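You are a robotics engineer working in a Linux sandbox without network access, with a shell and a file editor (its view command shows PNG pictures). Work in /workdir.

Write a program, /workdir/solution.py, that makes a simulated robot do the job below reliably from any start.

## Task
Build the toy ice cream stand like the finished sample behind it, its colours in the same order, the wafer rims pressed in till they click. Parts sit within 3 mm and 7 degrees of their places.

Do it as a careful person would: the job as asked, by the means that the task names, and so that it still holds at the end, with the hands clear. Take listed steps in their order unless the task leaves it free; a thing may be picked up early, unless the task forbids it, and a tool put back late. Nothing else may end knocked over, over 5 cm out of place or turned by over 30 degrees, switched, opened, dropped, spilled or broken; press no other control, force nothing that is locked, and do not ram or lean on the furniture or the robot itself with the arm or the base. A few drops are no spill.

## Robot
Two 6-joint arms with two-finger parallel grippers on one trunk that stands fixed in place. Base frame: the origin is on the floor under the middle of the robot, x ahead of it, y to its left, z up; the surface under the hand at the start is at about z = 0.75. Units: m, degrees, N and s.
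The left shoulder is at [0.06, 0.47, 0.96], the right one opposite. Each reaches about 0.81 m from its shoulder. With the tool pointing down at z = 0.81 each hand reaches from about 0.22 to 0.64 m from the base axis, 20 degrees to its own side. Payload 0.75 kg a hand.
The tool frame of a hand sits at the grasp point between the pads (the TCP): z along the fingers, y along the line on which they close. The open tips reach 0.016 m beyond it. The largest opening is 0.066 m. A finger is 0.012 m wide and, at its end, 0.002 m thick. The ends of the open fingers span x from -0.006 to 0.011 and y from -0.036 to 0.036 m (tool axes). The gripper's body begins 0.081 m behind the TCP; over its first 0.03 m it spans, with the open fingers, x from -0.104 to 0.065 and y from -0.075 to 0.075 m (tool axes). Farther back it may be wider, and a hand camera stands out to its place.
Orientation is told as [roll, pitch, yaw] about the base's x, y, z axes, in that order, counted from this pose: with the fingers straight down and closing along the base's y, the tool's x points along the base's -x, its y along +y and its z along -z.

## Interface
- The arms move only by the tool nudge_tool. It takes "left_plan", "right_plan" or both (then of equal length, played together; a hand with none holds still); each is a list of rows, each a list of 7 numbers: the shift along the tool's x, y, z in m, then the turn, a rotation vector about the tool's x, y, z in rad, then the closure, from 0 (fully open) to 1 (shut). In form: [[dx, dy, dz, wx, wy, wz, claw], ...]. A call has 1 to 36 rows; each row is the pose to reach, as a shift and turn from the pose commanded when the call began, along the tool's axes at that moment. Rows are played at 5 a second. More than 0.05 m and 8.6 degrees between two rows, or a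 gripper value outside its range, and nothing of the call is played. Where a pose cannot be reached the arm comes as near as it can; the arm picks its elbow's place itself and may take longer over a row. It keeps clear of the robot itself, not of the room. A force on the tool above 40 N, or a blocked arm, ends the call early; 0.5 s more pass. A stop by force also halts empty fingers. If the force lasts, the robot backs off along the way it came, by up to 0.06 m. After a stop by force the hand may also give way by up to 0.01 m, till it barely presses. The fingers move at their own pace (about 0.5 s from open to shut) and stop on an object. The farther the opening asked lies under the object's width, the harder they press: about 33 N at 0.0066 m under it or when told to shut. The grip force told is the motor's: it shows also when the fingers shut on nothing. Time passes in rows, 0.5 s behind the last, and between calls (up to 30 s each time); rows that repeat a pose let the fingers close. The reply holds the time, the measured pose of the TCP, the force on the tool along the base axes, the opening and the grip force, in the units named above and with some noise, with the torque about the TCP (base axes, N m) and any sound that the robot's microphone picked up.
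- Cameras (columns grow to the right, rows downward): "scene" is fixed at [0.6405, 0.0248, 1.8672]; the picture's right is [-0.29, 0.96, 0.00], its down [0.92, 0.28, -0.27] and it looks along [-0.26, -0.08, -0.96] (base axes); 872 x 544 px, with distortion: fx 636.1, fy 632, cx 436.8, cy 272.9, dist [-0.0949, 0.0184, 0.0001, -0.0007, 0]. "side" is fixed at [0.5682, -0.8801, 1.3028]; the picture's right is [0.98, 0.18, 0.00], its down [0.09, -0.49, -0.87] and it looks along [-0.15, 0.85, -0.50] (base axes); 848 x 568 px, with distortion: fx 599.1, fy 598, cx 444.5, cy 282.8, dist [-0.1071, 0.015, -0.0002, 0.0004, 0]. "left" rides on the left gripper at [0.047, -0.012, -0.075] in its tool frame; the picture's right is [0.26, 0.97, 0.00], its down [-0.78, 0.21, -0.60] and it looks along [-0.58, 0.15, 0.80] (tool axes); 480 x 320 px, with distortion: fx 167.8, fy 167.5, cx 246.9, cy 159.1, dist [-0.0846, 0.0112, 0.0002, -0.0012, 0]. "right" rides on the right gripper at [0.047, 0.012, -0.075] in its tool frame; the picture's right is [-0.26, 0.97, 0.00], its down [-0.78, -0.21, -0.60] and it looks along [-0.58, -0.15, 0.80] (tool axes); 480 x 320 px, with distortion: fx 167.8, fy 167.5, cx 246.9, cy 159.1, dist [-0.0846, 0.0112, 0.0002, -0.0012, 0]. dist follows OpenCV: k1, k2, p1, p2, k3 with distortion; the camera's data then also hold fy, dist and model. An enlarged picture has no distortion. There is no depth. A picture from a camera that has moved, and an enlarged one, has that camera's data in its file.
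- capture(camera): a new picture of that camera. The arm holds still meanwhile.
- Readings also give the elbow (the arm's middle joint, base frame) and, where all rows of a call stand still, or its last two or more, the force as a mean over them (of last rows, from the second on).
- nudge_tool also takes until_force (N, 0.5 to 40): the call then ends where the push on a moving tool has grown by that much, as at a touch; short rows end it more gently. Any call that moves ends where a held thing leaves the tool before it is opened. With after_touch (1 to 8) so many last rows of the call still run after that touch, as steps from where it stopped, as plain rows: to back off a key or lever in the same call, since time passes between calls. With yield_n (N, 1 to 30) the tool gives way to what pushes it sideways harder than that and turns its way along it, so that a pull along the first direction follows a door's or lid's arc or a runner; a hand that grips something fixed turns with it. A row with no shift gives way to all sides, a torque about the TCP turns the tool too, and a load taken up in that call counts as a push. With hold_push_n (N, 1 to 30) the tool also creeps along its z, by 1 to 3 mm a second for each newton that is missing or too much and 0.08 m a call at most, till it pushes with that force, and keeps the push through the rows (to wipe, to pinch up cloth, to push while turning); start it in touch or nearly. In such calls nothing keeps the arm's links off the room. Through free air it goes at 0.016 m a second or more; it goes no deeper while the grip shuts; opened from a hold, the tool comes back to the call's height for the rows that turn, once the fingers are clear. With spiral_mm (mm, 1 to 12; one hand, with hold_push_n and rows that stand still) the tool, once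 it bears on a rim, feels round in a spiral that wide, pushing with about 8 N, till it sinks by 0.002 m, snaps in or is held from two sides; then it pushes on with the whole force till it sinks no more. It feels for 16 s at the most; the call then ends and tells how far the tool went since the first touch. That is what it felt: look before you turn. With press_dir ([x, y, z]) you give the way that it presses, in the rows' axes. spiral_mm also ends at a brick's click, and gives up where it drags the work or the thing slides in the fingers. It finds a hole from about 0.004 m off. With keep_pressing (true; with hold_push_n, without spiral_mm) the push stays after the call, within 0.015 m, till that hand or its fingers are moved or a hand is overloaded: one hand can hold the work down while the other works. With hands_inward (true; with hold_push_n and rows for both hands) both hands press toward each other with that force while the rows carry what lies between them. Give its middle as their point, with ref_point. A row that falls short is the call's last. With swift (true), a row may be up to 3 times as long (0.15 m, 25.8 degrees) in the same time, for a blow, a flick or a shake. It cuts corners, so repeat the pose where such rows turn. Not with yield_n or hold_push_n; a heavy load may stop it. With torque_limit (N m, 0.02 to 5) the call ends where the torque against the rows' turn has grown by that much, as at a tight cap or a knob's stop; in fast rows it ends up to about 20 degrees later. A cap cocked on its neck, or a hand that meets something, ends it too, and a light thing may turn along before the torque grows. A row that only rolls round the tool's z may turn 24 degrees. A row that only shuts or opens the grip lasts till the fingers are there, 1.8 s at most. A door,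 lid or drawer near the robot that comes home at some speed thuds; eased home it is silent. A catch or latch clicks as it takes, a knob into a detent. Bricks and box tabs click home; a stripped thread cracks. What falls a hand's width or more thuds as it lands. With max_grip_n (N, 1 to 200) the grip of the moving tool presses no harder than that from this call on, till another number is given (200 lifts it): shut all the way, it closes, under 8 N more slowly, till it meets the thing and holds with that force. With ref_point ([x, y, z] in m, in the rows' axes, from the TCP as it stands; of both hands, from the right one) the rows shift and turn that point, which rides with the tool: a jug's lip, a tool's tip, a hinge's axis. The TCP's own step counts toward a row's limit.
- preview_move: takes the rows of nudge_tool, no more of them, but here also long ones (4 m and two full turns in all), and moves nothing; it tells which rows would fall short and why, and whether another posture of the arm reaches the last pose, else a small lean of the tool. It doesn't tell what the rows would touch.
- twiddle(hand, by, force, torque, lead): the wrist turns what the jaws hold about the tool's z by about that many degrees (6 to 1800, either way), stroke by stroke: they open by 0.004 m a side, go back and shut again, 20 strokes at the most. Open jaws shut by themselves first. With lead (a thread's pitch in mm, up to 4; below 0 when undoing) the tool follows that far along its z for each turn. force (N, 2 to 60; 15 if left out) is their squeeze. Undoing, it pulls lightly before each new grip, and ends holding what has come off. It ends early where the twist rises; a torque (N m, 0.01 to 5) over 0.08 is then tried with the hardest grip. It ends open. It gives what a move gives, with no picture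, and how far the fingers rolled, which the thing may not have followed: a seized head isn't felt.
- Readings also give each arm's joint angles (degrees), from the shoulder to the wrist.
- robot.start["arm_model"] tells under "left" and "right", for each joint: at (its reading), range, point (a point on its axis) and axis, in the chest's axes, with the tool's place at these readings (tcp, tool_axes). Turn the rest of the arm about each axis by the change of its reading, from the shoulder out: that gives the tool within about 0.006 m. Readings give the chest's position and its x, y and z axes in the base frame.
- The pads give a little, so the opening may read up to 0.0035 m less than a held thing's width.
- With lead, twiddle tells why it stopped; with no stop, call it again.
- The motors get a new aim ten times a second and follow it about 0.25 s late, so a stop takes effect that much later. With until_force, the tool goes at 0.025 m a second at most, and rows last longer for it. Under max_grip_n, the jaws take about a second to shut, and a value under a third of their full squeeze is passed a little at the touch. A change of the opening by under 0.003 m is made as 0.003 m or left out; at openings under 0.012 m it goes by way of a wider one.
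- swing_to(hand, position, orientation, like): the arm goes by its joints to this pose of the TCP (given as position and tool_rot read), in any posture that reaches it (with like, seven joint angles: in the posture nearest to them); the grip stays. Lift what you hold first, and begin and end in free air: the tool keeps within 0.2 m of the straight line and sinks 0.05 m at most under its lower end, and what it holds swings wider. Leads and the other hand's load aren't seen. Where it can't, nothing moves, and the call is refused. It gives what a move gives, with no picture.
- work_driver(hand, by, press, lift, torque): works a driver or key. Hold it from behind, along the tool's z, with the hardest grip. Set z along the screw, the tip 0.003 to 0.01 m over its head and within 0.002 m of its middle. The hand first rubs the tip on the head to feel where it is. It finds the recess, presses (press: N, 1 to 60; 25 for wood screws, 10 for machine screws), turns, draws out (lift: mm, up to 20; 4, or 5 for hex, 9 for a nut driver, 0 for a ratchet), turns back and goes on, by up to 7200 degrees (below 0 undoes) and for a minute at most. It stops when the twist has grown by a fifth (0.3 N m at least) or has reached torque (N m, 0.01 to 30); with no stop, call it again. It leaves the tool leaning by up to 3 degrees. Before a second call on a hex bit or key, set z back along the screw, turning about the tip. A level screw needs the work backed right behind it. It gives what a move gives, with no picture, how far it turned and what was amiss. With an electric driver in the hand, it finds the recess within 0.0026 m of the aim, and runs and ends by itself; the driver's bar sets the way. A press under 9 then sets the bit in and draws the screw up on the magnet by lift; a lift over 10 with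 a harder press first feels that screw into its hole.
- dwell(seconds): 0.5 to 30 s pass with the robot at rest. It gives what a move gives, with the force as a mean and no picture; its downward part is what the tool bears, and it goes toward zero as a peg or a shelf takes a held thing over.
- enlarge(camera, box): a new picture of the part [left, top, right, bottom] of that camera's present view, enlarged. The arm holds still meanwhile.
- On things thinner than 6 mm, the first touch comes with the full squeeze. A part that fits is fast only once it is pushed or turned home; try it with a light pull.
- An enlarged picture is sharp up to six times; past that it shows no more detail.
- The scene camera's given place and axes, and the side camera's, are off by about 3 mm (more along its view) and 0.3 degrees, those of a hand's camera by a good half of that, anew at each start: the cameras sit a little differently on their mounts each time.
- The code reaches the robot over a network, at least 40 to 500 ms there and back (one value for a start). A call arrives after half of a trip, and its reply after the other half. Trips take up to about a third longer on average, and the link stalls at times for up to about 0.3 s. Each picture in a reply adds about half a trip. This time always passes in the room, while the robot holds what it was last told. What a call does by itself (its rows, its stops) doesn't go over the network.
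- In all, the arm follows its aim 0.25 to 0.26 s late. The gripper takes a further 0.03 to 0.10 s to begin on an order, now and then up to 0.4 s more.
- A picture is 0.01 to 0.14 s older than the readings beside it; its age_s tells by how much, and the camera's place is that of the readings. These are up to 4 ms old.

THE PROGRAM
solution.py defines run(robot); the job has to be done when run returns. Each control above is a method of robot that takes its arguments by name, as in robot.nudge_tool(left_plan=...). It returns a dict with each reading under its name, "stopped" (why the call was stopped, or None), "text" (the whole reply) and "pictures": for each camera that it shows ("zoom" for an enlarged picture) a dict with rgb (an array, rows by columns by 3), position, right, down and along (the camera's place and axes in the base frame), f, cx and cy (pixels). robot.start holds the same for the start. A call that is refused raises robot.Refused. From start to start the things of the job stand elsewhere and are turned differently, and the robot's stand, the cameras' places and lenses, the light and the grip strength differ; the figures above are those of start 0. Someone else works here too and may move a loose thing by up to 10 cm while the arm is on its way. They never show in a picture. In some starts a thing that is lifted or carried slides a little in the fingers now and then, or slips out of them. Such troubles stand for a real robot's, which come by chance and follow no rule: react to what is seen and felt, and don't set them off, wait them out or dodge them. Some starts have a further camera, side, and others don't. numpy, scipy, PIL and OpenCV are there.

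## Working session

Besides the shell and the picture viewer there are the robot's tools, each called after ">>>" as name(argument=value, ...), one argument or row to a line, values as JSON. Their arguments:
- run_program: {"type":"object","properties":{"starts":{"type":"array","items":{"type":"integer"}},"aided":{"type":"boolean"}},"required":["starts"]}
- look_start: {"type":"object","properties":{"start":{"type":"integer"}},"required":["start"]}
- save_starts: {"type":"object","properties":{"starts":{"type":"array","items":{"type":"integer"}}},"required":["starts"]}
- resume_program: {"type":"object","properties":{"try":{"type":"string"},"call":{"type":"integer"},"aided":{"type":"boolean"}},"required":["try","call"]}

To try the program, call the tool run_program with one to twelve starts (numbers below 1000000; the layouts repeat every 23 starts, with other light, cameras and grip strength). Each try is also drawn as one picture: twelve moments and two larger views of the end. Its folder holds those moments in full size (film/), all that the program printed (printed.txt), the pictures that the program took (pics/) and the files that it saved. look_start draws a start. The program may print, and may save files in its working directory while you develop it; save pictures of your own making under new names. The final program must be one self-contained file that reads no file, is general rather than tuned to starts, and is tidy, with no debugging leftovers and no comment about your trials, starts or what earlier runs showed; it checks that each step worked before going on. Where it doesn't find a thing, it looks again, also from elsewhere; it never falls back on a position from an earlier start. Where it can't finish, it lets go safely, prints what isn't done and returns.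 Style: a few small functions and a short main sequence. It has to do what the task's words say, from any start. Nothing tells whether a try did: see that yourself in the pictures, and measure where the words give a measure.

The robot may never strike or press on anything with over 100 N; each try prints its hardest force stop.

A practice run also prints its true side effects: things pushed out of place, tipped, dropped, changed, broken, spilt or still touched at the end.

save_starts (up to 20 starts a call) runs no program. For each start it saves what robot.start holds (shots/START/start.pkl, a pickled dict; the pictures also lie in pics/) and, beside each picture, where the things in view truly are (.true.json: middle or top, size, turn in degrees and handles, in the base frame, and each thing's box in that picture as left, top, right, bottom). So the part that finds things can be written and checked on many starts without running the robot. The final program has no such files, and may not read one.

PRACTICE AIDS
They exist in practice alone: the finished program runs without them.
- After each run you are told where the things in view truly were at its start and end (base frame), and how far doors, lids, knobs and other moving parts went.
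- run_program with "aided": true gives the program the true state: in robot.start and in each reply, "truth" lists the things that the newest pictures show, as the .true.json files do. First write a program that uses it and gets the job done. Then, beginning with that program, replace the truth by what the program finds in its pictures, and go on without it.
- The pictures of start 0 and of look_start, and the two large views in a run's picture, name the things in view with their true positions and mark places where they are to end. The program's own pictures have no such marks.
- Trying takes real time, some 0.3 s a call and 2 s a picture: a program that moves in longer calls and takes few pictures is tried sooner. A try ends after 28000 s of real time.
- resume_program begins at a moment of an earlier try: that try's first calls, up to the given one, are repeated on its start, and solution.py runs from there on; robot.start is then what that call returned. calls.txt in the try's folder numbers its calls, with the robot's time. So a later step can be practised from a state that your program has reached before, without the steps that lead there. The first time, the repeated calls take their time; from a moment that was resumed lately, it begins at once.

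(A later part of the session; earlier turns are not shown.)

```bash
cd /workdir && cat tools/lg.sh && cat dev/hooks.py
```

```text
#!/bin/bash
# lg.sh RUNGLOB : brief log
for r in /workdir/runs/$1*; do echo "== $r"; grep -E "PICK|PUT|PRESS|Trying|BAD|False|heard|stopp|survey new: \[\(|missing \[\(|Error" $r/log.txt | sed -E 's/ cpu=[0-9]+//; s/ q \[.*//; s/ t=[0-9]+//; s/ +/ /g' | cut -c1-130; grep TRUE $r/log.txt | tail -1; done


# ======== development hooks
import pickle,time,traceback,sys,io,glob
np.set_printoptions(precision=1,suppress=True,linewidth=200)
KINDS={'stand base':'base','cone deck':'deck','stand pillar':'pillar','wafer cone':'cone','wafer rim':'rim','ice cream scoop':'scoop'}
class Spy:
    def __init__(s,r): s.what=''; s.hand=None; s.r=r; s.start=r.start; s.Refused=r.Refused; s.n=0; s.truth=[]; s.verbose=False; s.clock=0
    def __getattr__(s,name):
        if name in('k','dz'): raise AttributeError(name)
        def f(**k):
            s.n+=1; s.last=out=getattr(s.r,name)(**k); s.truth=out.get('truth') or s.truth; s.clock=out.get('clock',s.clock)
            if name in('nudge_tool','dwell'):
                t=[l for l in out['text'].split('\n') if l.strip() and 'allow a turn' not in l and not l.startswith(('left_','right_','clock','chest'))]
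                extra={a:b for a,b in k.items() if not a.endswith('_plan')}
                txt=' | '.join(t)
                if out['stopped'] or txt or s.verbose: print(f'      #{s.n}',extra,out['stopped'],txt[:400])
            return out
        return f
def _draw(view,things,name):
    im=(255*(np.clip(view.rgb[...,::-1],0,255)/255)**.8).astype(np.uint8); k=2 if view.size[0]<600 else 1
    im=cv2.resize(im,None,fx=k,fy=k,interpolation=cv2.INTER_CUBIC)
    for t in things:
        l=Outline(t,view,[o for o in things if o is not t])
        for p,r in zip((l.pixels+.5)*k-.5,l.border): cv2.circle(im,tuple(int(x) for x in np.round(p*16)),12,(0,255,255) if r else (255,255,0),-1,cv2.LINE_AA,4)
    cv2.putText(im,name,(5,22),0,.8,(0,0,255),2)
    cv2.imwrite(f'd{SPY.n:04d}_{name}.jpg',im)
class _P(pickle.Pickler):
    def persistent_id(s,o):
        if o is SPY: return ('spy',)
        if isinstance(o,type) and globals().get(o.__name__) is o: return ('cls',o.__name__)
        if isinstance(o,Shape): return ('shape',[k for k in SHAPES if SHAPES[k] is o][0])
class _U(pickle.Unpickler):
    def persistent_load(s,p): return SPY if p[0]=='spy' else globals()[p[1]] if p[0]=='cls' else SHAPES[p[1]]
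View.__getstate__=lambda s:{**s.__dict__,'memory':{},'rgb':s.rgb.astype(np.uint8)}
def _vs(s,d): s.__dict__.update(d); s.rgb=s.rgb.astype(np.float32)
View.__setstate__=_vs
def save_state(tag,*a):
    with open(f'{tag}{SPY.n:04d}.pkl','wb') as f: _P(f).dump((SPY.world,*a))
def load_state(path):
    out=_U(open(path,'rb')).load(); SPY.world=out[0]; SPY.n=int(path[-8:-4]); return out
@(lambda g:setattr(World,'__init__',(lambda f:lambda s,r:(f(s,r),setattr(SPY,'world',s))[0])(World.__init__)))
def _(): pass
def _d(A,B,p=None):
    x=untwist(B@inv(A),A[:3,3] if p is None else p); return f'{x[:3]*1000}{x[3:]/DEG}'
def _wrap(name,owner=None):
    def deco(g):
        f=getattr(owner,name) if owner else globals()[name]
        h=lambda *a,**k: g(f,*a,**k)
        if owner: setattr(owner,name,h)
        else: globals()[name]=h
    return deco
ALLK={**KINDS,'wooden cone stand':'rack','peg board':'board'}
def _frame(world):
    A,B=[],[]
    for t in world.loose+[world.base]:
        c=[x['centre'] for x in SPY.truth if ALLK.get(x['name'])==t.kind and norm(t.middle-x['centre'])<.012]
        if c and t.kind!='cone': A.append(t.middle); B.append(c[0])
    if len(A)>=6 or not hasattr(SPY,'k'):
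        A,B=np.array(A),np.array(B); SPY.k=np.polyfit(B[:,:2]@[1,1j],A[:,:2]@[1,1j],1); SPY.dz=np.median(A[:,2]-B[:,2])
def _true(thing):
    c=[x for x in SPY.truth if ALLK.get(x['name'])==thing.kind]
    if not c or not hasattr(SPY,'k'): return None
    x=min(c,key=lambda x:norm(thing.middle-x['centre'])); z=np.polyval(SPY.k,x['centre'][0]+1j*x['centre'][1])
    return np.array([z.real,z.imag,x['centre'][2]+SPY.dz]),x.get('tilt',0),x['yaw']+np.angle(SPY.k[0])/DEG
def _err(thing,true=None):
    true=true or _true(thing)
    if not true: return ''
    e=(thing.middle-true[0])*1000; n=LIKE_SIDES.get(thing.kind,2); yaw=(np.arctan2(thing.T[1,0],thing.T[0,0])/DEG-true[2]+180/n)%(360/n)-180/n
    dt=tilt_of(thing.T)/DEG-true[1]
    return f'ERR{e} {dt:.1f} '+('%.1f'%yaw if true[1]<15 and thing.kind!='scoop' else '-')+(' !!' if norm(e)>2.5 or abs(dt)>3.5 else '')
@_wrap('tracked')
def _(f,things,views,near,far,others,axes=np.eye(3)):
    out=f(things,views,near,far,others,axes); SPY.tracked=out
    with open(f'case{SPY.n:04d}_{things[0].kind}.pkl','wb') as g: _P(g).dump((things,views,near,far,others,axes,_true(out[0][0]),getattr(SPY,'what','')))
    _draw(views[0],out[0]+(list(others) if SPY.what=='refit' else []),SPY.what+'_'+things[0].kind)
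    return out
@_wrap('refit')
def _(f,world,body,views,how_far,*a):
    T=body[0].T; SPY.what='refit'; ok=f(world,body,views,how_far,*a)
    print(f'   #{SPY.n} refit',body[0].kind,_d(T,body[0].T),'share %.2f'%SPY.tracked[1],'FAR'*SPY.tracked[2],'' if ok else 'BAD',_err(body[0]))
    return ok
@_wrap('in_hand')
def _(f,world,arm):
    T=arm.load.T; SPY.what='hand'
    try: return f(world,arm)
    finally:
        if arm.holding: print(f'   #{SPY.n} in_hand gap %.1f/%.1f'%(arm.gap*1000,arm.hold.width*1000),_d(T,arm.load.T,np.array([0,0,.008])),'share %.2f'%SPY.tracked[1],'FAR'*SPY.tracked[2],_err(arm.carried))
@_wrap('begin',World)
def _(f,world):
    SPY.hand=[]; f(world); _frame(world)
    print('begin errors:',*[t.kind+_err(t) for t in world.loose+[world.base] if '!!' in _err(t)])
    v=world.view; W,H=v.size; tiles=[]
    if TILES:
        px=v.project(np.array([(x,y,z) for x in np.arange(.18,.8,.02) for y in np.arange(-.5,.62,.02) for z in (.75,.8)]+[(.72,y,.94) for y in (-.15,0,.15)]))
        px=px[v.shows(px)]; w=int(.43*v.scale(np.array([.45,0,.75]))); h=int(w*H/W); lo,hi=px.min(0),px.max(0)
        for x in np.linspace(max(0,lo[0]-4),min(W,hi[0]+4)-w,int(np.ceil((hi[0]-lo[0])/(w-12)))).astype(int):
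            for y in np.linspace(max(0,lo[1]-4),min(H,hi[1]+4)-h,int(np.ceil((hi[1]-lo[1])/(h-12)))).astype(int):
                if ((px>(x,y))&(px<(x+w,y+h))).all(1).sum()>4: tiles.append(SPY.enlarge(camera='scene',box=[int(x),int(y),int(x+w),int(y+h)])['pictures']['zoom'])
        r=SPY.capture(camera='scene')
        pickle.dump(dict(start=SPY.start,tiles=tiles,hand=SPY.hand,scene=r['pictures']['scene'],truth=r.get('truth')),open('data.pkl','wb'))
    SPY.hand=None
TILES=False
@_wrap('look',Arm)
def _(f,arm,things):
    v=f(arm,things)
    if getattr(SPY,'hand',None) is not None: SPY.hand.append((arm.name,arm.q,arm.gap,SPY.last['pictures'][arm.name]))
    return v
@_wrap('pick')
def _(f,world,thing,arm,grip,T):
    G=grip.G; lean=np.arctan2(-G[:2,2]@(rz(np.pi/2)@G[:3,1])[:2],-G[2,2])/DEG
    save_state('pick',thing,arm,grip,T)
    print(f'#{SPY.n} t={SPY.clock:.0f} cpu={time.process_time():.0f} PICK',thing.kind,thing.colour,thing.middle*1000,'tilt %.0f'%(tilt_of(thing.T)/DEG),arm.name,'usual' if grip.usual else 'IMPROV',np.array(grip.figures),'w %.1f tool %.0f'%(grip.width*1000,np.arccos(-T[2,2])/DEG),'q',arm.joints(T)/DEG)
    return f(world,thing,arm,grip,T)
@_wrap('put')
def _(f,world,arm,place):
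    save_state('put',arm,place)
    print(f'#{SPY.n} PUT',place.support and place.support.kind,place.T[:3,3]*1000)
    return f(world,arm,place)
def _low(f,arm,*a):
    SPY.T=a[0]; print(f'   #{SPY.n} lower q',arm.q/DEG,'tool %.0f'%(np.arccos(-arm.T[2,2])/DEG))
    SPY.log=True
    try: return f(arm,*a)
    finally: SPY.log=None
for _n in('lower','step_in'): _wrap(_n)(_low)
@_wrap('press_home')
def _(f,world,slot):
    save_state('press',slot); print(f'#{SPY.n} PRESS',slot); SPY.log='press'; SPY.T=world.place('rim',slot).T
    try: return f(world,slot)
    finally: SPY.log=None
@_wrap('sits_at',Thing)
def _(f,thing,T,*a):
    r=f(thing,T,*a)
    if apart(T,thing.T)[0]<.04: print('   sits_at',r,_d(T,thing.T,thing.middle))
    return r
@_wrap('play',Arm)
def _(f,arm,aims):
    try: return f(arm,aims)
    finally:
        if SPY.log=='press': print(f'      #{SPY.n} tip',(apply(arm.T,np.array([PAD_X,0,TIP]))-SPY.T[:3,3])*1000,'tool %.0f'%(np.arccos(-arm.T[2,2])/DEG),'F',np.array(arm.reply[arm.name+'_contact_force']))
        elif SPY.log: print(f'      #{SPY.n} at',_d(SPY.T,arm.carried.T),'F',np.array(arm.reply[arm.name+'_contact_force']))
@_wrap('survey',World)
def _(f,world,*a,**k):
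    if not any(t.load for t in world.arms): save_state('survey')
    before=world.things(); f(world,*a,**k); _draw(world.view,world.things(),'survey')
    print(f'   #{SPY.n} survey new:',[(t.kind,(t.middle*1000).round().tolist(),round(tilt_of(t.T)/DEG)) for t in world.things() if t not in before],'missing',world.missing())
    b=[t for t in SPY.truth if t['name']=='stand base']
    if b:
        _frame(world); B=pose(rz(b[0]['yaw']*DEG),[*b[0]['centre'][:2],TABLE]); out=[]
        for t in SPY.truth:
            p=apply(inv(B),np.array(t['centre']))*1000
            if t['name'] in KINDS and abs(p[0])<130 and abs(p[1])<40 and t is not b[0]: out.append('%s(%.0f,%.0f,%.0f;%d,%d)'%(KINDS[t['name']][:2],*p,(t['yaw']-b[0]['yaw']+30)%60-30,t.get('tilt',0)))
        print('      TRUE base',b[0]['centre'],b[0]['yaw'],*out)
@_wrap('colour_shows',World)
def _(f,world,thing,view):
    r=f(world,thing,view)
    if r<.7: print('      shows',thing.kind,'%.2f'%r)
    return r
@_wrap('seen_from_above',World)
def _(f,world,guess,view,others):
    r=f(world,guess,view,others); print('      above',guess.kind,bool(r),'%.2f'%fitted([guess],[view],spread(3,1,2,3),others,(12,8,5,3,2,1.5))[1]); return r
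@_wrap('find_stand',World)
def _(f,world):
    T=world.base.T; f(world); print('   FIND_STAND',_d(T,world.base.T),_err(world.base))
@_wrap('swung')
def _(f,arm,view,others):
    r=f(arm,view,others); print('      swung edges %.2f vs %.2f'%(edges_found(r,[view],others),edges_found(SPY.tracked[0][0],[view],others)),_err(r)); return r
@_wrap('read_label')
def _(f,world):
    save_state('label'); a=dict(world.flavours); f(world); print('FLAVOURS',world.flavours,'A reversed' if a!=world.flavours else '')
@_wrap('grip',Arm)
def _(f,arm,gap,**k):
    f(arm,gap,**k)
    if gap==0: print(f'   #{SPY.n} shut %.1f'%(arm.gap*1000))
_run=run
def run(robot):
    global SPY
    SPY=Spy(robot); SPY.log=None; t0=time.process_time(); real,buf=sys.stdout,io.StringIO(); sys.stdout=buf
    try: globals().get('experiment',_run)(SPY)
    except Exception: print(traceback.format_exc()[-900:])
    finally: sys.stdout=real; open('log.txt','w').write(buf.getvalue())
    print(*[l[:150] for l in buf.getvalue().split('\n') if l.startswith(('Trying','Not done','The stand','Cut short','A ','  File','Trace')) or 'Error' in l][-8:],sep='\n')
    print('END calls',SPY.n,'clock',SPY.clock,'cpu %.0f'%(time.process_time()-t0))
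```

```bash
cd /workdir && cat src/p1_geometry.py src/p3_arm.py
```

```text
"""Builds the toy ice cream stand like the sample behind it.

The overhead camera finds the parts.  The hand cameras tell where a hand truly is and how a part
sits in its fingers, by fitting the parts' known outlines to the picture.  Every grasp is planned
together with its placement, so that the arm can reach both and touches nothing else.
"""
import copy
import functools
import itertools

import cv2
import numpy as np
from scipy.optimize import least_squares, linear_sum_assignment
from scipy.spatial.distance import cdist
from scipy.spatial.transform import Rotation

MM, DEG, TINY = 1e-3, np.pi / 180, 1e-5
TABLE = 0.75
ORIGIN, UP = np.zeros(3), np.array([0.0, 0.0, 1.0])
MM_AND_DEG = np.repeat([MM, DEG], 3)
CHANCE = np.random.default_rng(0)


class Failed(Exception):
    """A step did not work out."""


# ---------------------------------------------------------------- poses

def norm(v):
    return np.linalg.norm(v, axis=-1)


def unit(v):
    return v / np.maximum(norm(v), 1e-12)[..., None]


def turn(vector):
    """Rotation matrices of rotation vectors."""
    vector = np.array(vector, float)
    return Rotation.from_rotvec(vector.reshape(-1, 3)).as_matrix().reshape(vector.shape + (3,))


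def rx(angle):
    return turn(np.multiply.outer(angle, [1, 0, 0]))


def ry(angle):
    return turn(np.multiply.outer(angle, [0, 1, 0]))


def rz(angle):
    return turn(np.multiply.outer(angle, UP))


def pose(R=np.eye(3), p=(0, 0, 0)):
    T = np.zeros(np.broadcast_shapes(np.shape(R)[:-2], np.shape(p)[:-1]) + (4, 4))
    T[..., :3, :3], T[..., :3, 3], T[..., 3, 3] = R, p, 1
    return T


def shift(x=0.0, y=0.0, z=0.0):
    return pose(p=(x, y, z))


def above(T, height):
    return pose(p=np.multiply.outer(height, UP)) @ T


inv = np.linalg.inv


def apply(T, points):
    """Points moved by a pose, or by each of many poses."""
    return points @ np.swapaxes(T[..., :3, :3], -1, -2) + (T[..., None, :3, 3] if T.ndim > 2 else T[:3, 3])


def twist(x, pivot=ORIGIN):
    """The motion that turns by x[3:] about the pivot and shifts by x[:3]."""
    R = turn(x[..., 3:])
    return pose(R, pivot + x[..., :3] - R @ pivot)


def untwist(T, pivot=ORIGIN):
    return np.r_[apply(T, pivot) - pivot, Rotation.from_matrix(T[:3, :3]).as_rotvec()]


def apart(A, B):
    """Distance and angle between two poses."""
    x = untwist(B @ inv(A), A[:3, 3])
    return norm(x[:3]), norm(x[3:])


def tilt_of(T):
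    return np.arccos(np.clip(T[..., 2, 2], -1, 1))


def wrap(angle):
    return (angle + np.pi) % (2 * np.pi) - np.pi


# ---------------------------------------------------------------- shapes (sizes in mm)

def ring(n, radius, z, x=0):
    a = np.arange(n) * 2 * np.pi / n
    return np.c_[x + radius * np.cos(a), radius * np.sin(a), np.full(n, z)] * MM


def hexagon(flats, z, x=0):
    return ring(6, flats / np.sqrt(3), z, x)


def oblong(x0, x1, y0, y1, z):
    return np.array([(x1, y1, z), (x0, y1, z), (x0, y0, z), (x1, y0, z)]) * MM


def octagon(length, width, cut, z):
    a, b = length / 2, width / 2
    half = [(a, b - cut), (a - cut, b), (cut - a, b), (-a, b - cut)]
    return np.array([(s * x, s * y, z) for s in (1, -1) for x, y in half]) * MM


class Solid:
    """A convex body through a stack of outlines.  An edge is its two ends and two face normals."""

    def __init__(self, *outlines):
        V = np.array(outlines)
        W = np.roll(V, -1, 1)
        side = unit(np.cross(W[1:] - V[:-1], V[1:] - W[:-1]))
        cap = np.broadcast_to(UP, V[:1].shape)
        faces = np.concatenate([-cap, side, cap])
        normals = np.vstack([-UP, side.reshape(-1, 3), UP])
        anchors = np.vstack([V[0, 0], V[:-1].reshape(-1, 3), V[-1, 0]])
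        self.normals, self.offsets = normals, (normals * anchors).sum(1)
        self.corners = V.reshape(-1, 3)
        self.middle = self.corners.mean(0)
        self.radius = norm(self.corners - self.middle).max()
        self.edges = np.concatenate([np.stack([V, W, faces[:-1], faces[1:]], 2).reshape(-1, 4, 3),
                                     np.stack([V[:-1], V[1:], side, np.roll(side, 1, 1)], 2).reshape(-1, 4, 3)])

    def distance(self, points):
        return (points @ self.normals.T - self.offsets).max(-1)


def box(x0, x1, y0, y1, z0, z1):
    return Solid(oblong(x0, x1, y0, y1, z0), oblong(x0, x1, y0, y1, z1))


def lathe(n, *profile):
    return Solid(*[ring(n, radius, z) for radius, z in profile])


def hexagonal(*profile):
    return Solid(*[hexagon(flats, z) for flats, z in profile])


def hole_edges(outline):
    ends, up = np.roll(outline, -1, 0), np.broadcast_to(UP, outline.shape)
    return np.stack([outline, ends, up, unit(np.cross(up, ends - outline))], 1)


class Shape:
    """Solids with holes in their top, and points along the edges that show in pictures."""

    def __init__(self, solids, holes=(), step=2.5, top_only=False):
        self.solids, self.holes = solids, holes
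        self.corners = np.vstack([s.corners for s in solids])
        self.middle = (self.corners.min(0) + self.corners.max(0)) / 2
        self.radius = norm(self.corners - self.middle).max()
        E = np.concatenate([s.edges for s in solids] + [hole_edges(h) for h in holes])
        if top_only:
            E = E[E[:, :2, 2].min(1) > self.corners[:, 2].max() - 1e-5]
        counts = np.maximum(1, np.round(norm(E[:, 1] - E[:, 0]) / (step * MM))).astype(int)
        t = np.concatenate([(np.arange(n) + .5) / n for n in counts])[:, None]
        E = np.repeat(E, counts, 0)
        self.points, self.along = E[:, 0] * (1 - t) + E[:, 1] * t, unit(E[:, 1] - E[:, 0])
        self.faces = E[:, 2:]
        self.sharp = (E[:, 2] * E[:, 3]).sum(1) < .7
        self.skin = self.surface_points()

    def distance(self, points):
        return np.min([s.distance(points) for s in self.solids], 0)

    def surface_points(self, cell=6 * MM):
        """Points about a cell apart all over the surface, for keeping clear of it."""
        low, high = self.corners.min(0), self.corners.max(0)
        grid = np.stack(np.meshgrid(*[np.linspace(a, b, int((b - a) / cell) + 2) for a, b in zip(low, high)]), -1)
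        found = [self.corners]
        for solid in self.solids:
            P = grid.reshape(-1, 3)
            P = P[np.abs(solid.distance(P)) < cell * .7]
            for _ in range(3):
                gaps = P @ solid.normals.T - solid.offsets
                P = P - solid.normals[gaps.argmax(1)] * gaps.max(1)[:, None]
            found.append(P)
        P = np.vstack(found)
        return P[np.unique(np.round(P / (cell * .6)), axis=0, return_index=True)[1]]


SOCKET_X, CONE_X = 108, 68
SHAPES = {
    'base': Shape([Solid(octagon(260, 92, 12, 0), octagon(260, 92, 12, 16))],
                  [hexagon(25, 16, x) for x in (-SOCKET_X, SOCKET_X)], 4, top_only=True),
    'deck': Shape([Solid(octagon(244, 55.8, 8, 0), octagon(244, 55.8, 8, 10))],
                  [hexagon(36, 10, x) for x in (-CONE_X, 0, CONE_X)]
                  + [ring(16, 6.8, 10, x) for x in (-SOCKET_X, SOCKET_X)], 4),
    'pillar': Shape([hexagonal((23.8, 0), (23.8, 63.2), (22.5, 63.9)), lathe(16, (6, 63.9), (6, 77), (4.05, 80))]),
    'cone': Shape([hexagonal((1.6, 0), (47.5, 69.5))], [hexagon(42, 69.5)]),
    'rim': Shape([hexagonal((34.8, 0), (41.6, 8.4)), hexagonal((50.9, 8.4), (50.9, 16), (49, 17))],
                 [ring(16, 8.5, 17)]),
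    'scoop': Shape([lathe(24, *[(22.85 * np.cos(a), 28.9 + 22.85 * np.sin(a)) for a in np.arange(-24, 90, 12) * DEG]),
                    lathe(22, *[(np.tile([r + tooth, r - tooth], 11), z)
                                for r, tooth, z in ((21.1, 1, 14.05), (23.5, 1.15, 17), (23.3, .8, 23), (22, 0, 26))]),
                    lathe(16, (4.55, 0), (6.35, 2), (6.35, 14.05))], step=3),
    'rack': Shape([box(-108, 108, -28, 28, 56, 66), box(-108, 108, -42, 42, 0, 6),
                   box(-108, -98, -28, 28, 6, 56), box(98, 108, -28, 28, 6, 56)],
                  [hexagon(36, 66, x) for x in (-CONE_X, 0, CONE_X)], 5),
    'board': Shape([box(-108, 108, -32, 32, 0, 19)], [ring(16, 7, 19, x) for x in (-CONE_X, 0, CONE_X)], 5),
    'plinth': Shape([box(-145, 145, -55, 55, 0, 50)], step=6),
}


TIP = 16.5 * MM


@functools.cache
def hand_shape(gap):
    """The gripper in its tool frame, with the fingertips this many mm apart."""
    sections = [(-70, -24, 29, 8.2, 26), (-48, -23, 29, 6.1, 25.5), (-20, -13.5, 19, 3.5, 17.5), (16.5, -.5, 10, 0, 2)]
    fingers = [Solid(*[oblong(x0, x1, *sorted((s * (gap / 2 + y0), s * (gap / 2 + y1))), z) for z, x0, x1, y0, y1 in sections])
               for s in (1, -1)]
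    pads = [box(-6, 6, y, y + 3, -16, 16) for y in (gap / 2, -gap / 2 - 3)]
    return fingers + pads + [box(-24, 24, -79, 79, -96, -65), box(-38, 34, -64, 64, -100, -86), box(20, 69, -29, 29, -96, -61),
                             box(-113, -30, -28, 28, -140, -86), box(-39, 29, -39, 39, -225, -96)]


class Thing:
    def __init__(self, kind, T, colour=None):
        self.kind, self.T, self.shape = kind, T, SHAPES[kind]
        self.colour = colour or COLOUR_OF[kind]

    @property
    def middle(self):
        return apply(self.T, self.shape.middle)

    def at(self, T):
        return Thing(self.kind, T, self.colour)

    def sits_at(self, T, beside, higher):
        """Whether its middle is no farther beside where it would be at T, and no corner farther above."""
        rise = (apply(self.T, self.shape.corners) - apply(T, self.shape.corners))[:, 2]
        return norm((self.middle - apply(T, self.shape.middle))[:2]) < beside and -12 * MM < rise.min() and rise.max() < higher


def move_along(things, motion):
    for thing in things:
        thing.T = motion @ thing.T


COLOUR_OF = {'base': 'white', 'deck': 'teal', 'pillar': 'red', 'cone': 'brown', 'rim': 'tan',
             'rack': 'wood', 'board': 'wood', 'plinth': 'wood'}
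FLAVOURS = ('pink', 'green', 'purple')

# Where each part belongs, in the frame of the base.
PILLAR_Z, DECK_Z, CONE_Z, RIM_Z, SCOOP_Z = np.array([4, 68, 26, 87.1, 89.7]) * MM


def place_of(kind, slot):
    across = {'pillar': SOCKET_X, 'deck': 0}.get(kind, CONE_X) * slot * MM
    return shift(across, 0, {'pillar': PILLAR_Z, 'deck': DECK_Z, 'cone': CONE_Z, 'rim': RIM_Z, 'scoop': SCOOP_Z}[kind])


def seats(holder, kind):
    """The poses of parts of this kind in the holes of a holder."""
    height = {('rack', 'cone'): 14 * MM, ('board', 'scoop'): 5 * MM}.get((holder.kind, kind))
    return [holder.T @ shift(x * MM, 0, height) for x in (-CONE_X, 0, CONE_X) if height]


def sample_things(T, flavours=('any',) * 3):
    """The finished stand on its plinth."""
    base = T @ shift(z=50 * MM)
    things = [Thing('plinth', T), Thing('base', base)]
    things += [Thing(kind, base @ place_of(kind, slot)) for kind, slots in
               (('pillar', (-1, 1)), ('deck', (0,)), ('cone', (-1, 0, 1)), ('rim', (-1, 0, 1))) for slot in slots]
    return things + [Thing('scoop', base @ place_of('scoop', slot), f) for slot, f in zip((-1, 0, 1), flavours)]


# ---------------------------------------------------------------- arms

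UPPER, FORE, HAND, BEND = .3058, .3, .19975, 78.775 * DEG
HAND_TO_TOOL = np.array([[0, 0, 1.], [0, 1, 0], [-1, 0, 0]])
DOWN = np.diag([-1., 1, -1])
SIDES = {'left': 1, 'right': -1}
OPENING = 66 * MM
# The joints, here: waist, shoulder, elbow, forearm roll, wrist pitch, wrist roll.  Moves are planned between LOW and HIGH.
LOW, HIGH = np.array([[-150, -85, 20, -150, 7, -170], [150, 68.5, 165, 150, 120, 170]]) * DEG
STOPS = np.array([[-170, -100, 13, -174, 2, -174], [170, 69.8, 172, 174, 125, 174]]) * DEG
PLAY = np.array([.29, .47, .41, .1, .12, .15]) * DEG   # how far friction leaves each behind its aim
GIVE = np.array([0, .77, .71, 6.3, 3.3, 0]) * DEG      # how far each gives to the arm's weight
STIFFNESS = np.array([83, 245, 245, 52, 88, 50])       # N m / rad
SCATTER = .13 * DEG                                    # of where each comes to rest


def links(q):
    """Elbow, wrist and tool pose, from the shoulder."""
    q = np.moveaxis(q, -1, 0)
    waist = rz(q[0])
    elbow = (waist @ ry(q[1] - BEND))[..., 0] * UPPER
    forearm = waist @ ry(q[1] + q[2] - np.pi / 2)
    wrist = elbow + forearm[..., 0] * FORE
    hand = forearm @ rx(q[3]) @ ry(q[4]) @ rx(q[5])
    return elbow, wrist, pose(hand @ HAND_TO_TOOL, wrist + hand[..., 0] * HAND)


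def forward(q):
    return links(q)[2]


def backward(T):
    """The joint angles for tool poses; where the arm is too short, it is stretched out toward them."""
    x, y, z = np.moveaxis(T[..., :3, 3] - HAND * T[..., :3, 2], -1, 0)
    c = (x * x + y * y + z * z - UPPER ** 2 - FORE ** 2) / (2 * UPPER * FORE)
    bend = np.arccos(np.clip(c, -1, 1))
    rise = np.arctan2(z, np.hypot(x, y)) + np.arctan2(FORE * np.sin(bend), UPPER + FORE * np.cos(bend))
    waist = np.arctan2(y, x)
    M = np.swapaxes(rz(waist) @ ry(bend - rise), -1, -2) @ T[..., :3, :3] @ HAND_TO_TOOL.T
    return np.stack([waist, BEND - rise, np.pi / 2 - BEND + bend, np.arctan2(M[..., 1, 0], -M[..., 2, 0]),
                     np.arccos(np.clip(M[..., 0, 0], -1, 1)), np.arctan2(M[..., 0, 1], M[..., 0, 2])], -1)


def in_range(q):
    return ((q > LOW) & (q < HIGH)).all(-1)


def sag(q, force=ORIGIN, point=ORIGIN):
    """By how much the aim of each joint has to lead it to bear the arm's weight and exert the force at this point of the tool."""
    elbow, wrist, T = links(q[..., None, :] + np.vstack([np.eye(6) * TINY, np.zeros(6)]))
    height = elbow[..., 2] / UPPER + .73 * (wrist - elbow)[..., 2] / FORE + .09 * T[..., 2, 2]
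    work = (T[..., :3, :3] @ point + T[..., :3, 3]) @ force
    strain = GIVE * height[..., None] + work[..., None] / STIFFNESS
    return (np.diagonal(strain, 0, -2, -1) - strain[..., 6, :]) / TINY


def between(A, B, step, turn_step=5 * DEG, least=1):
    """Poses on the straight way from A to B, ending with B."""
    x = untwist(B @ inv(A), A[:3, 3])
    n = int(np.ceil(max(norm(x[:3]) / step, norm(x[3:]) / turn_step, least, 1)))
    return twist(np.outer(np.arange(1, n + 1) / n, x), A[:3, 3]) @ A


def joint_line(a, b):
    """Joint angles on the straight way from a to b, close enough for one row each."""
    fine = np.linspace(a, b, 200)
    T = forward(fine)
    shifts = norm(np.diff(T[:, :3, 3], axis=0)) / .03
    turns = norm(np.diff(T[:, :3, :3], axis=0).reshape(-1, 9)) / np.sqrt(2) / (6.5 * DEG)
    rows = np.r_[0, np.cumsum(np.maximum(np.maximum(shifts, turns), np.abs(b - a).max() / 200 / (8 * DEG)) + 1e-9)]
    marks = np.linspace(0, rows[-1], int(rows[-1]) + 2)[1:]
    return a + np.outer(np.interp(marks, rows, np.linspace(0, 1, 200)), b - a)


class Arm:
    """One arm.  errors holds what its readings are off by: the joints' zeros, its stand, its camera's mount.
    load is the part in its fingers, with its pose in the tool's frame; taken is that pose when the part last
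    shifted, and hold the grip on it."""

    SPREAD = np.r_[[2 * DEG] * 6, [.006, .006, .003], [.4 * DEG] * 3, [.0013, .0013, .0035], [.25 * DEG] * 3]

    def __init__(self, robot, name):
        self.robot, self.name, self.side = robot, name, SIDES[name]
        self.shoulder = np.array([.06, .47 * self.side, .96])
        self.errors, self.claw = np.zeros(18), 0.0
        self.table = self.load = self.taken = self.hold = None
        self.read(robot.start)
        self.aim, self.goal, self.doubt = self.q + sag(self.q), self.q, np.full(6, SCATTER ** 2)
        self.slack, self.strain = np.zeros(6), np.zeros(6)
        self.mount = inv(self.T) @ View(robot.start['pictures'][name]).T

    def read(self, reply):
        self.reply, self.gap = reply, reply[self.name + '_finger_gap']
        self.q = np.radians(reply[self.name + '_joint angles'])[[0, 1, 3, 4, 5, 6]] * self.mirror(-self.side)
        R = Rotation.from_euler('xyz', reply[self.name + '_tool_rot'], degrees=True).as_matrix() @ DOWN
        self.read_pose(pose(R, reply[self.name + '_position']))

    def read_pose(self, T):
        """The pose is read more finely than the joints are."""
        q = backward(shift(*-self.shoulder) @ T)
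        if np.abs(q - self.q).max() < 2 * DEG:
            self.q = q

    @staticmethod
    def mirror(side):
        return np.array([side, 1, 1, side, 1, side])

    def stand(self, errors):
        return shift(*self.shoulder) @ twist(errors[6:12])

    def tool_at(self, q, errors=None):
        errors = self.errors if errors is None else errors
        return self.stand(errors) @ forward(q + errors[:6])

    def camera_at(self, q, errors):
        return self.tool_at(q, errors) @ self.mount @ twist(errors[12:])

    def look(self, things):
        """A picture from the hand's camera."""
        view = View(self.robot.capture(camera=self.name)['pictures'][self.name], self)
        self.read_pose(view.T @ inv(self.mount))
        view.q, view.T = self.q, self.camera_at(self.q, self.errors)
        view.blind = cv2.dilate(view.paint(hand_shape(round(self.gap / MM))[:2], self.T), np.ones((7, 7)))
        return view.lit(things + [self.carried] if self.load else things)

    @staticmethod
    def zoom(whole, point, radius):
        """The part of a hand's picture around the point, as a camera that faces it would show it."""
        part, along = copy.copy(whole), unit(point - whole.eye)
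        right = unit(np.cross(whole.T[:3, 1], along))
        part.T, part.dist, part.memory = pose(np.c_[right, np.cross(along, right), along], whole.eye), np.zeros(5), {}
        part.focal, half = whole.focal * 1.5, int(min(radius * whole.scale(point) * 1.5, 250))
        part.size, part.centre = np.full(2, 2 * half + 1), np.full(2, half)
        rays = np.dstack([*(np.mgrid[-half:half + 1, -half:half + 1][::-1] / part.focal[:, None, None]), np.ones(part.size)])
        pixels = whole.project(apply(part.T, rays)).astype(np.float32)
        part.rgb, part.blind = cv2.remap(whole.rgb, pixels, None, cv2.INTER_LINEAR), (~whole.shows(pixels)).astype(np.uint8)
        return part

    @property
    def T(self):
        return self.tool_at(self.q)

    @property
    def carried(self):
        return self.load.at(self.T @ self.load.T)

    @property
    def holding(self):
        return self.load is not None and self.gap > 5 * MM

    def joints(self, T):
        return backward(inv(self.stand(self.errors)) @ T) - self.errors[:6]

    def play(self, aims):
        """Sends the joints' aims as rows."""
        aims = np.clip(aims, *STOPS)
        rows = [[*untwist(T).tolist(), self.claw] for T in inv(forward(self.aim)) @ forward(aims)]
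        try:
            self.read(self.robot.nudge_tool(**{self.name + '_plan': rows}))
        except self.robot.Refused as refusal:
            raise Failed(f'a move was refused: {refusal}') from refusal
        self.aim = aims[-1]
        if self.reply['stopped']:
            self.aim, self.goal, self.doubt = self.q, self.q, np.full(6, DEG ** 2)
            raise Failed(f'the {self.name} arm was stopped: {self.reply["stopped"]}')

    def follow(self, path):
        """Goes through these joint angles in free air, leading each joint by what weight and friction take.
        Where it arrives tells by how much the aims are off."""
        for first in range(0, len(path), 36):
            part, before = path[first:first + 36], self.q
            self.slack *= len(path) > 1
            self.play(part + sag(part) + self.friction(self.q, part))
            self.goal, self.strain = part[-1], np.zeros(6)
            self.doubt += np.square(.01 * (self.q - before)) + np.square(.2 * SCATTER)
            rest = self.q + sag(self.q)
            slid = (np.abs(self.slack) == 1) & (np.abs(self.q - before) > SCATTER)
            gain = slid * self.doubt / (self.doubt + SCATTER ** 2)
            aim = self.aim + gain * (rest + PLAY * self.slack - self.aim)
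            self.aim, self.doubt = np.clip(aim, rest - PLAY - 2 * SCATTER, rest + PLAY + 2 * SCATTER), self.doubt * (1 - gain)

    def friction(self, start, path):
        leads = []
        for step in np.diff([start, *path], axis=0):
            self.slack = np.clip(self.slack + step / SCATTER, -1, 1)
            leads.append(PLAY * self.slack)
        return leads

    def move(self, T, step=.02):
        self.follow(self.joints(between(self.T, T, step)))

    def slide(self, T, force=ORIGIN, point=ORIGIN, step=1.5 * MM):
        """Moves in touch with something: on from the last goal, whether or not the tool has reached that,
        and more and more with this force at this point of the tool."""
        strain = sag(self.joints(T), force, point) - sag(self.joints(T))
        path = self.joints(between(self.tool_at(self.goal), T, step, 1.5 * DEG, np.abs(strain - self.strain).max() / (.4 * DEG))[-36:])
        self.play(path + sag(path) + self.friction(self.goal, path) + np.linspace(self.strain, strain, len(path) + 1)[1:])
        self.goal, self.strain = path[-1], strain

    def settle(self, T, within, tries=3):
        """Corrects the pose till the tool is this near to T."""
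        for attempt in range(tries):
            distance, angle = apart(T, self.T)
            if attempt > 1 and distance > within + 3.5 * MM:
                raise Failed(f'the {self.name} hand is held up')
            if distance > within or angle > 1 * DEG:
                self.move(T)

    def line_up(self, T, point):
        """Brings this point of the tool over where it would be at T, ready for a move straight down."""
        self.move(T, .006)
        for _ in range(4):
            off = apply(self.T, point) - apply(T, point)
            if norm(off[:2]) > 1 * MM or off[2] < -2.5 * MM or apart(T, self.T)[1] > .7 * DEG:
                self.move(above(T, max(off[2], 0)))
        self.slack *= 0

    def grip(self, gap, **options):
        self.claw = float(np.clip(1 - gap / OPENING, 0, 1))
        rows = [[0, 0, 0, 0, 0, 0, self.claw]] * 2
        self.read(self.robot.nudge_tool(**{self.name + '_plan': rows}, **options))
```

```bash
cd /workdir && cat src/p8_job.py
```

```text
# ---------------------------------------------------------------- picking and placing

ENTRY = {'pillar': 16 * MM, 'deck': 16 * MM, 'cone': 20 * MM, 'rim': 14 * MM, 'scoop': 18 * MM}
SOCKET_DEPTH, RIM_TOP, PRESS_GAP = 12 * MM, 17 * MM, 30


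def refit(world, guide, views, near, riders=()):
    """Corrects the pose of things that stand together from these views, if the first of them shows them."""
    found, share, far_off = tracked(guide, views, near, 2 * near, world.things(*guide))
    if share < (.55 if far_off else .35):
        return False
    move_along({*guide, *riders}, found[0].T @ inv(guide[0].T))
    return True


def refit_support(world, support, view):
    guide, riders = (world.top, world.stand) if support is world.base else ([support], [])
    return refit(world, guide, [view], spread(1.5, .1, .02, 1), riders)


def swung(arm, view, others):
    """The best fit for a held part that may have slid, or swung about the line between the pads."""
    frame, trials = arm.T @ shift(PAD_X, 0, TIP - 8 * MM), []
    how_far = np.array([4, .5, 4, 1, 8, 1] if arm.hold.usual else [8, 3, 8, 12, 10, 12]) * MM_AND_DEG
    for swing in frame @ pose(ry(np.arange(-90, 91, 15) * DEG)) @ inv(frame):
        part = arm.load.at(swing @ arm.T @ arm.taken)
        part.T = rough_align([part], view, frame, how_far, others, tries=300) @ part.T
        trials.append(part.at(align([part], [view], frame, how_far, others, (8, 6, 4, 3, 2, 1.5))[0] @ part.T))
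    return max(trials, key=lambda part: edges_found(part, [view], others))


def in_hand(world, arm):
    """Checks that the part is still held, and corrects its pose in the tool's frame.  Returns the view past it."""
    if not arm.holding:
        raise Failed(f'the {arm.load.kind} is not in the fingers')
    view, others, kind = arm.look(world.things()), world.things(), arm.load.kind
    wobble, pitch = 1 if arm.hold.usual else 4, 8 if kind == 'rim' else 2
    near, far = np.array([[1.5, .5, 1.5, wobble, pitch, wobble], [6, .5, 6, wobble, 12, wobble]]) * MM_AND_DEG
    (part,), share, slid = tracked([arm.load.at(arm.T @ arm.taken)], [view], near, far, others, arm.T[:3, :3])
    if share < .75 and kind != 'scoop':
        other = swung(arm, view, others)
        if edges_found(other, [view], others) > edges_found(part, [view], others) + .12:
            part, share, slid = other, edges_found(other, [view], others), True
    if share < (.25 if kind == 'scoop' else .4):
        raise Failed(f'the {kind} does not sit in the fingers as it should')
    arm.load.T = inv(arm.T) @ part.T
    if slid:
        arm.taken = arm.load.T
    view.blind |= cv2.dilate(view.paint(part.shape.solids, part.T), np.ones((5, 5)))
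    return view


def check_attitude(world, scoop, views):
    """From above a scoop looks much the same whichever way up it lies; the hand's views tell."""
    others = world.things(scoop)
    other, _ = identify(Arm.zoom(views[0], scoop.middle, .05), ['scoop'], scoop.colour, scoop.middle, others, views[1:])
    if tilt_of(inv(scoop.T) @ other.T) > 10 * DEG and edges_found(other, views, others) > edges_found(scoop, views, others) + .08:
        scoop.T = other.T
        raise Failed('the scoop lies otherwise than it seemed')


def pick(world, thing, arm, grip, T):
    """Takes the part with the tool at T, or as far from T as the part turns out to be from where it seemed."""
    G, views = inv(thing.T) @ T, [world.close_up(thing)]
    arm.grip(grip.opening * MM)
    world.travel(arm, arm.joints(T @ shift(z=-BACK_OFF)))
    for distance in (BACK_OFF, .024):
        arm.settle(thing.T @ G @ shift(z=-distance), 3 * MM)
        views.insert(0, arm.look(world.things()))
        if not refit(world, [thing], views, leeway(thing)):
            world.loose.remove(thing)
            raise Failed(f'the {thing.kind} is not where it was')
    if world.take_on(thing, views[-1]):
        return let_go(arm)
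    if thing.kind == 'scoop':
        check_attitude(world, thing, views)
    arm.move(thing.T @ G @ shift(z=-3 * MM), .005)
    arm.settle(thing.T @ G, 1.5 * MM, tries=5)
    arm.grip(0)
    if not max(grip.width - (14 if thing.kind == 'cone' else 7) * MM, 5 * MM) < arm.gap < grip.width + 5 * MM:
        arm.grip(grip.opening * MM)
        raise Failed(f'the fingers did not get the {thing.kind}')
    world.loose.remove(thing)
    off = untwist(inv(arm.T) @ thing.T @ G) * [1, 0, 1, 0, 1, 0]
    arm.taken, arm.hold = twist(off) @ inv(G), grip
    arm.load = thing.at(arm.taken)
    arm.move(above(arm.T, LIFT[thing.kind]), .006)
    in_hand(world, arm)


def bring(world, arm, places):
    """Carries the held part to above the best of the places.  Returns that place, or None if it reaches none."""
    place = best_release(arm, places, world.room())
    if place:
        hover = above(place.T, LIFT[arm.load.kind]) @ inv(arm.load.T)
        world.travel(arm, arm.joints(hover))
        arm.settle(hover, 3 * MM)
    return place


def sight(world, arm, support):
    """Looks at the held part and at what it is to go on; from aside, if the part itself hides that."""
    hover, view = arm.T, in_hand(world, arm)
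    if support is None or refit_support(world, support, view):
        return
    world.travel(arm, arm.joints(shift(-.07, 0, .02) @ hover))
    if not refit_support(world, support, in_hand(world, arm)):
        raise Failed(f'the {support.kind} is not where it was')
    world.travel(arm, arm.joints(hover))


def lower(arm, T):
    """Sets the held part down at T, with a light push."""
    tool, foot = T @ inv(arm.load.T), arm.load.T[:3, 3]
    arm.line_up(above(tool, ENTRY[arm.load.kind]), foot)
    arm.slide(above(tool, -1 * MM), -1.5 * UP, foot)


def step_in(arm, T, attempt):
    """Works the held pillar into its socket: tilted, its low side first, along the line in which the arm is stiff."""
    def tool(side, ahead, up, tilt):
        edge = above(T, SOCKET_DEPTH + up * MM) @ side @ shift(y=(12 + ahead) * MM)
        return edge @ pose(rx(-tilt * DEG)) @ shift(y=-12 * MM) @ inv(side) @ inv(arm.load.T)

    outward, foot = unit((T[:3, 3] - arm.shoulder) * [1, 1, 0]), arm.load.T[:3, 3]
    sides = sorted(sides_of('pillar'), key=lambda side: -abs((T @ side)[:3, 1] @ outward + .05))
    reach = [arm.joints(np.array([tool(side, -5, 8, 12), tool(side, 1.5, -3, 12)])) for side in sides]
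    sides = [side for side, q in zip(sides, reach) if in_range(q).all() and q[:, 2].min() > 38 * DEG][:2]
    if not sides:
        return lower(arm, T)
    side = sides[attempt % len(sides)]
    arm.line_up(tool(side, -5, 4, 12), foot)
    for ahead, up, tilt, push in ((-5, -2.5, 12, 1.5), (1.5, -3, 12, 1.5), (.5, -6, 4, 3)):
        arm.slide(tool(side, ahead, up, tilt), -push * UP, foot)
    if arm.carried.T[2, 3] < T[2, 3] + SOCKET_DEPTH - 1 * MM:
        arm.slide(tool(side, 0, -13, 0), -3 * UP, foot)


def seat(world, arm, place):
    """Brings the held part into the place and checks that it sits there."""
    kind, support = arm.load.kind, place.support
    for attempt in range(4):
        turned = bring(world, arm, [place])
        if not turned:
            raise Failed(f'the {kind} cannot be put in its place the way it is held')
        before = arm.load.T
        sight(world, arm, support)
        if apart(before, arm.load.T)[1] > 8 * DEG:
            continue
        if support is world.base and kind == 'pillar':
            step_in(arm, turned.T, attempt)
        else:
            lower(arm, turned.T)
        view = in_hand(world, arm)
        if support:
            refit_support(world, support, view)
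        if arm.carried.sits_at(turned.T, 7 * MM if support else .02, 6 * MM if support and kind != 'cone' else .012):
            return
        arm.slide(above(arm.T, 1 * MM))
        arm.move(above(arm.T, LIFT[kind]), .006)
    raise Failed(f'the {kind} does not go in')


def let_go(arm):
    """Opens the fingers and draws the hand back."""
    if arm.strain.any():
        arm.slide(arm.T)
    if arm.load:
        arm.grip(arm.hold.opening * MM)
    arm.load = None
    way = arm.joints(between(arm.T, arm.T @ shift(z=-BACK_OFF), .008))
    arm.follow(way[in_range(way)])


def put(world, arm, place):
    """Sets the held part in the place, draws the hand back and looks where the part has come to rest."""
    seat(world, arm, place)
    thing = arm.carried
    let_go(arm)
    world.loose.append(thing)
    view = arm.look(world.things())
    world.park(arm)
    close_up = world.close_up(thing)
    seen = refit(world, [thing], [view, close_up], spread(2, 2, 3, 3))
    if place.support is world.base:
        refit_support(world, world.base, view)
        if not (seen and world.take_on(thing, close_up)):
            raise Failed(f'the {thing.kind} does not sit in its place')


def press_home(world, slot):
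    """Presses a rim into its cone with the fingertips till it clicks."""
    top, room, options = above(world.place('rim', slot).T, RIM_TOP), world.room(world.built['rim', slot]), []
    for arm, lean in itertools.product(world.arms, np.arange(-50, 51, 10) * DEG):
        tip = np.array([PAD_X - np.sign(lean) * 8 * MM, 0, TIP])
        tools = top @ sides_of('scoop') @ pose(ry(lean) @ DOWN) @ shift(*-tip)
        cost, best = cheapest(arm, tools, 'rim', PRESS_GAP, room)
        options += [(cost + norm(arm.T[:3, 3] - top[:3, 3]) * 3, arm, inv(top) @ tools[best], tip)] if cost < np.inf else []
    if not options:
        raise Failed('no hand reaches the rim to press it')
    _, arm, G, tip = min(options, key=lambda option: option[0])
    for other in world.arms:
        if other is not arm:
            world.park(other)
    arm.grip(PRESS_GAP * MM)
    world.travel(arm, arm.joints(above(top, LIFT['rim']) @ G))
    if not refit_support(world, world.base, arm.look(world.things())):
        raise Failed('the stand is not where it was')
    T, heard = above(world.place('rim', slot).T, RIM_TOP) @ G, ''
    arm.line_up(above(T, 7 * MM), tip)
    for force in (3, 10, 15, 20, 25, 30, 0):
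        if not heard or not force:
            arm.slide(T, -force * UP, tip)
            heard += ''.join(word for word in ('snap', 'click') if word in str(arm.reply.get('heard')))
    arm.move(above(T, LIFT['rim']), .006)
    world.presses[slot] += 1
    if not heard:
        raise Failed('the rim did not click')
    world.clicked.add(slot)


def read_label(world):
    """The sample's label faces the robot.  A base that shows its blank side instead gets the colours the other way round."""
    def marks():
        across, up = np.meshgrid(np.arange(-50, 51, 2), np.arange(4, 13, 2))
        return apply(world.base.T, np.stack([across.ravel(), np.full(across.size, -46), up.ravel()], 1) * MM), across.ravel()

    (points, across), room, options = marks(), world.room(), []
    for arm, heading, lean, distance in itertools.product(world.arms, range(50, 131, 20), (0, 15, 30), (.16, .2)):
        tool = world.base.T @ pose(rz(heading * DEG) @ ry(-lean * DEG) @ DOWN, (0, -46 * MM, 8 * MM)) @ shift(*-apply(arm.mount, distance * UP))
        if not hidden(points, apply(tool, arm.mount[:3, 3]), world.things(world.base), 2 * MM).any():
            options.append((cheapest(arm, tool[None], 'rim', 66, room)[0] + abs(heading - 90) / 10 - lean / 10 + 30 * distance, arm, tool))
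    cost, arm, tool = min(options, key=lambda option: option[0], default=(np.inf, None, None))
    if cost < np.inf:
        arm.grip(OPENING)
        world.travel(arm, arm.joints(tool))
        view = arm.look(world.things())
        if not refit_support(world, world.base, view):
            raise Failed('the stand is not where it was')
        red, green, _ = view.lookup(view.rgb, view.project(marks()[0])).T
        tint = np.log(green / red)
        if tint[np.abs(across) < 15].mean() - np.median(tint[np.abs(across) > 28]) < .06:
            world.flavours = {slot: world.flavours[-slot] for slot in world.flavours}
    world.label_read = True


def free_hand(world, arm):
    """After a mishap: sets down on the table what the hand still holds, and draws the hand back."""
    if arm.holding:
        arm.slide(above(arm.T, 1 * MM))
        thing = arm.carried
        for attitude in (rx(LYING[thing.kind][0][0] * DEG), thing.T[:3, :3]):
            place = bring(world, arm, world.free_spots(thing, attitude))
            if place:
                lower(arm, place.T)
                break
    if arm.load or not world.parked(arm):
        let_go(arm)


# ---------------------------------------------------------------- the job

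def lies_over(thing, other):
    """Whether the other would meet the thing if it were lifted."""
    lifted = above(other.T, np.array([.006, .02, .035]))
    return thing.middle[2] > other.middle[2] and Room([thing]).clearance(other.shape.solids, lifted).min() < -2 * MM


def walled_in(world, thing):
    """Whether the stand will be in the way when the part's turn comes."""
    stand = world.finished(before=thing.kind)
    if Room(stand).clearance(thing.shape.solids, above(thing.T, np.array([0, .02, .035]))).min() < 6 * MM:
        return True
    room = Room(world.sample + [world.base] + stand)
    return norm(thing.middle - world.base.middle) < .25 and easiest_pick(world.arms, thing, room) > 14


def routes(world, thing, slots, doubt, direct=True):
    """The cheapest route for the part to each of the slots.  Stations and improvised grips are only tried as need be."""
    def plan(stations=(), grips=()):
        found = [route(world.arms, thing, [world.place(thing.kind, slot)], stations, room, doubt, direct, grips) for slot in slots]
        return found, [cost for cost, _ in found]

    room = world.room(thing)
    found, costs = plan()
    if max(costs) > 2.5 * MOVE_COST:
        stations = world.stations(thing)
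        found, costs = plan(stations)
        if min(costs) > 3 * MOVE_COST and (min(costs) == np.inf or easiest_pick(world.arms, thing, room) > 6):
            found, costs = plan(stations, [grip for arm in world.arms for grip in improvised(arm, thing, room)])
    return found


def set_aside(world, thing, doubt):
    """The move that takes a part to a station from which it can go on well."""
    return min(routes(world, thing, world.slots_for(thing), doubt, direct=False), key=lambda found: found[0])[1]


def build_on(world, parts, slots, doubt):
    """The hardest move of the best way to share these parts out among the slots."""
    found = {}
    for thing in parts:
        own = [slot for slot in slots if slot in world.slots_for(thing)]
        found.update(zip(itertools.product([thing], own), routes(world, thing, own, doubt)) if own else ())
    costs = np.array([[min(found.get((thing, slot), [np.inf])[0], 999) for slot in slots] for thing in parts])
    chosen = [found[parts[i], slots[j]] for i, j in zip(*linear_sum_assignment(costs)) if costs[i, j] < 999]
    return max(chosen, key=lambda r: r[0], default=(0, None))[1]


def moves(world, doubt):
    """Moves that would get on with the job, or None where there is no way; the most pressing first."""
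    parts = [t for t in world.loose if t.kind in GRIPS]
    for kind, slots in world.open_places():
        due = [t for t in parts if t.kind == kind]
        for thing in parts:
            if thing not in due and (any(lies_over(thing, t) for t in due) or walled_in(world, thing)):
                yield set_aside(world, thing, doubt)
        free = [t for t in due if not any(lies_over(other, t) for other in parts)]
        if free:
            yield build_on(world, free, slots, doubt)
            for thing in parts:
                if thing not in due and any(Room([t]).clearance(thing.shape.solids, thing.T[None]) < FAR for t in free):
                    yield set_aside(world, thing, doubt)


def next_step(world, doubt):
    """Does the next thing that the job needs."""
    if world.to_press():
        press_home(world, world.to_press()[0])
    elif 'scoop' in dict(world.open_places()) and not world.label_read:
        read_label(world)
    elif move := next(filter(None, moves(world, doubt)), None):
        thing, arm, grip, T, place = move
        pick(world, thing, arm, grip, T)
        if arm.load:
            put(world, arm, place)
    elif not any(world.take_on(thing) for thing in world.loose if thing.kind in GRIPS):
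        raise Failed('no part that is needed is found within reach')


def clear_hands(world):
    for arm in world.arms:
        free_hand(world, arm)
        world.park(arm)


def build(world):
    """Works step by step, with a look from above after each.  After setbacks the hands look round too,
    and there is more chance in the choice of a grip."""
    setbacks, doubt = 0, 0.0
    for _ in range(70):
        try:
            clear_hands(world)
            world.survey(look_around=setbacks in (2, 4, 6))
            if not world.undone():
                return
            next_step(world, doubt)
            setbacks, doubt = 0, doubt / 2
        except Failed as trouble:
            print('Trying again:', trouble)
            setbacks, doubt = setbacks + 1, doubt + 1
        if setbacks > 7:
            return


def run(robot):
    world = World(robot)
    for stage in (World.begin, build, clear_hands):
        try:
            stage(world)
        except Failed as trouble:
            print('Cut short:', trouble)
    print('Not done: ' + ', '.join(world.undone()) if world.undone() else 'The stand is built.')
```

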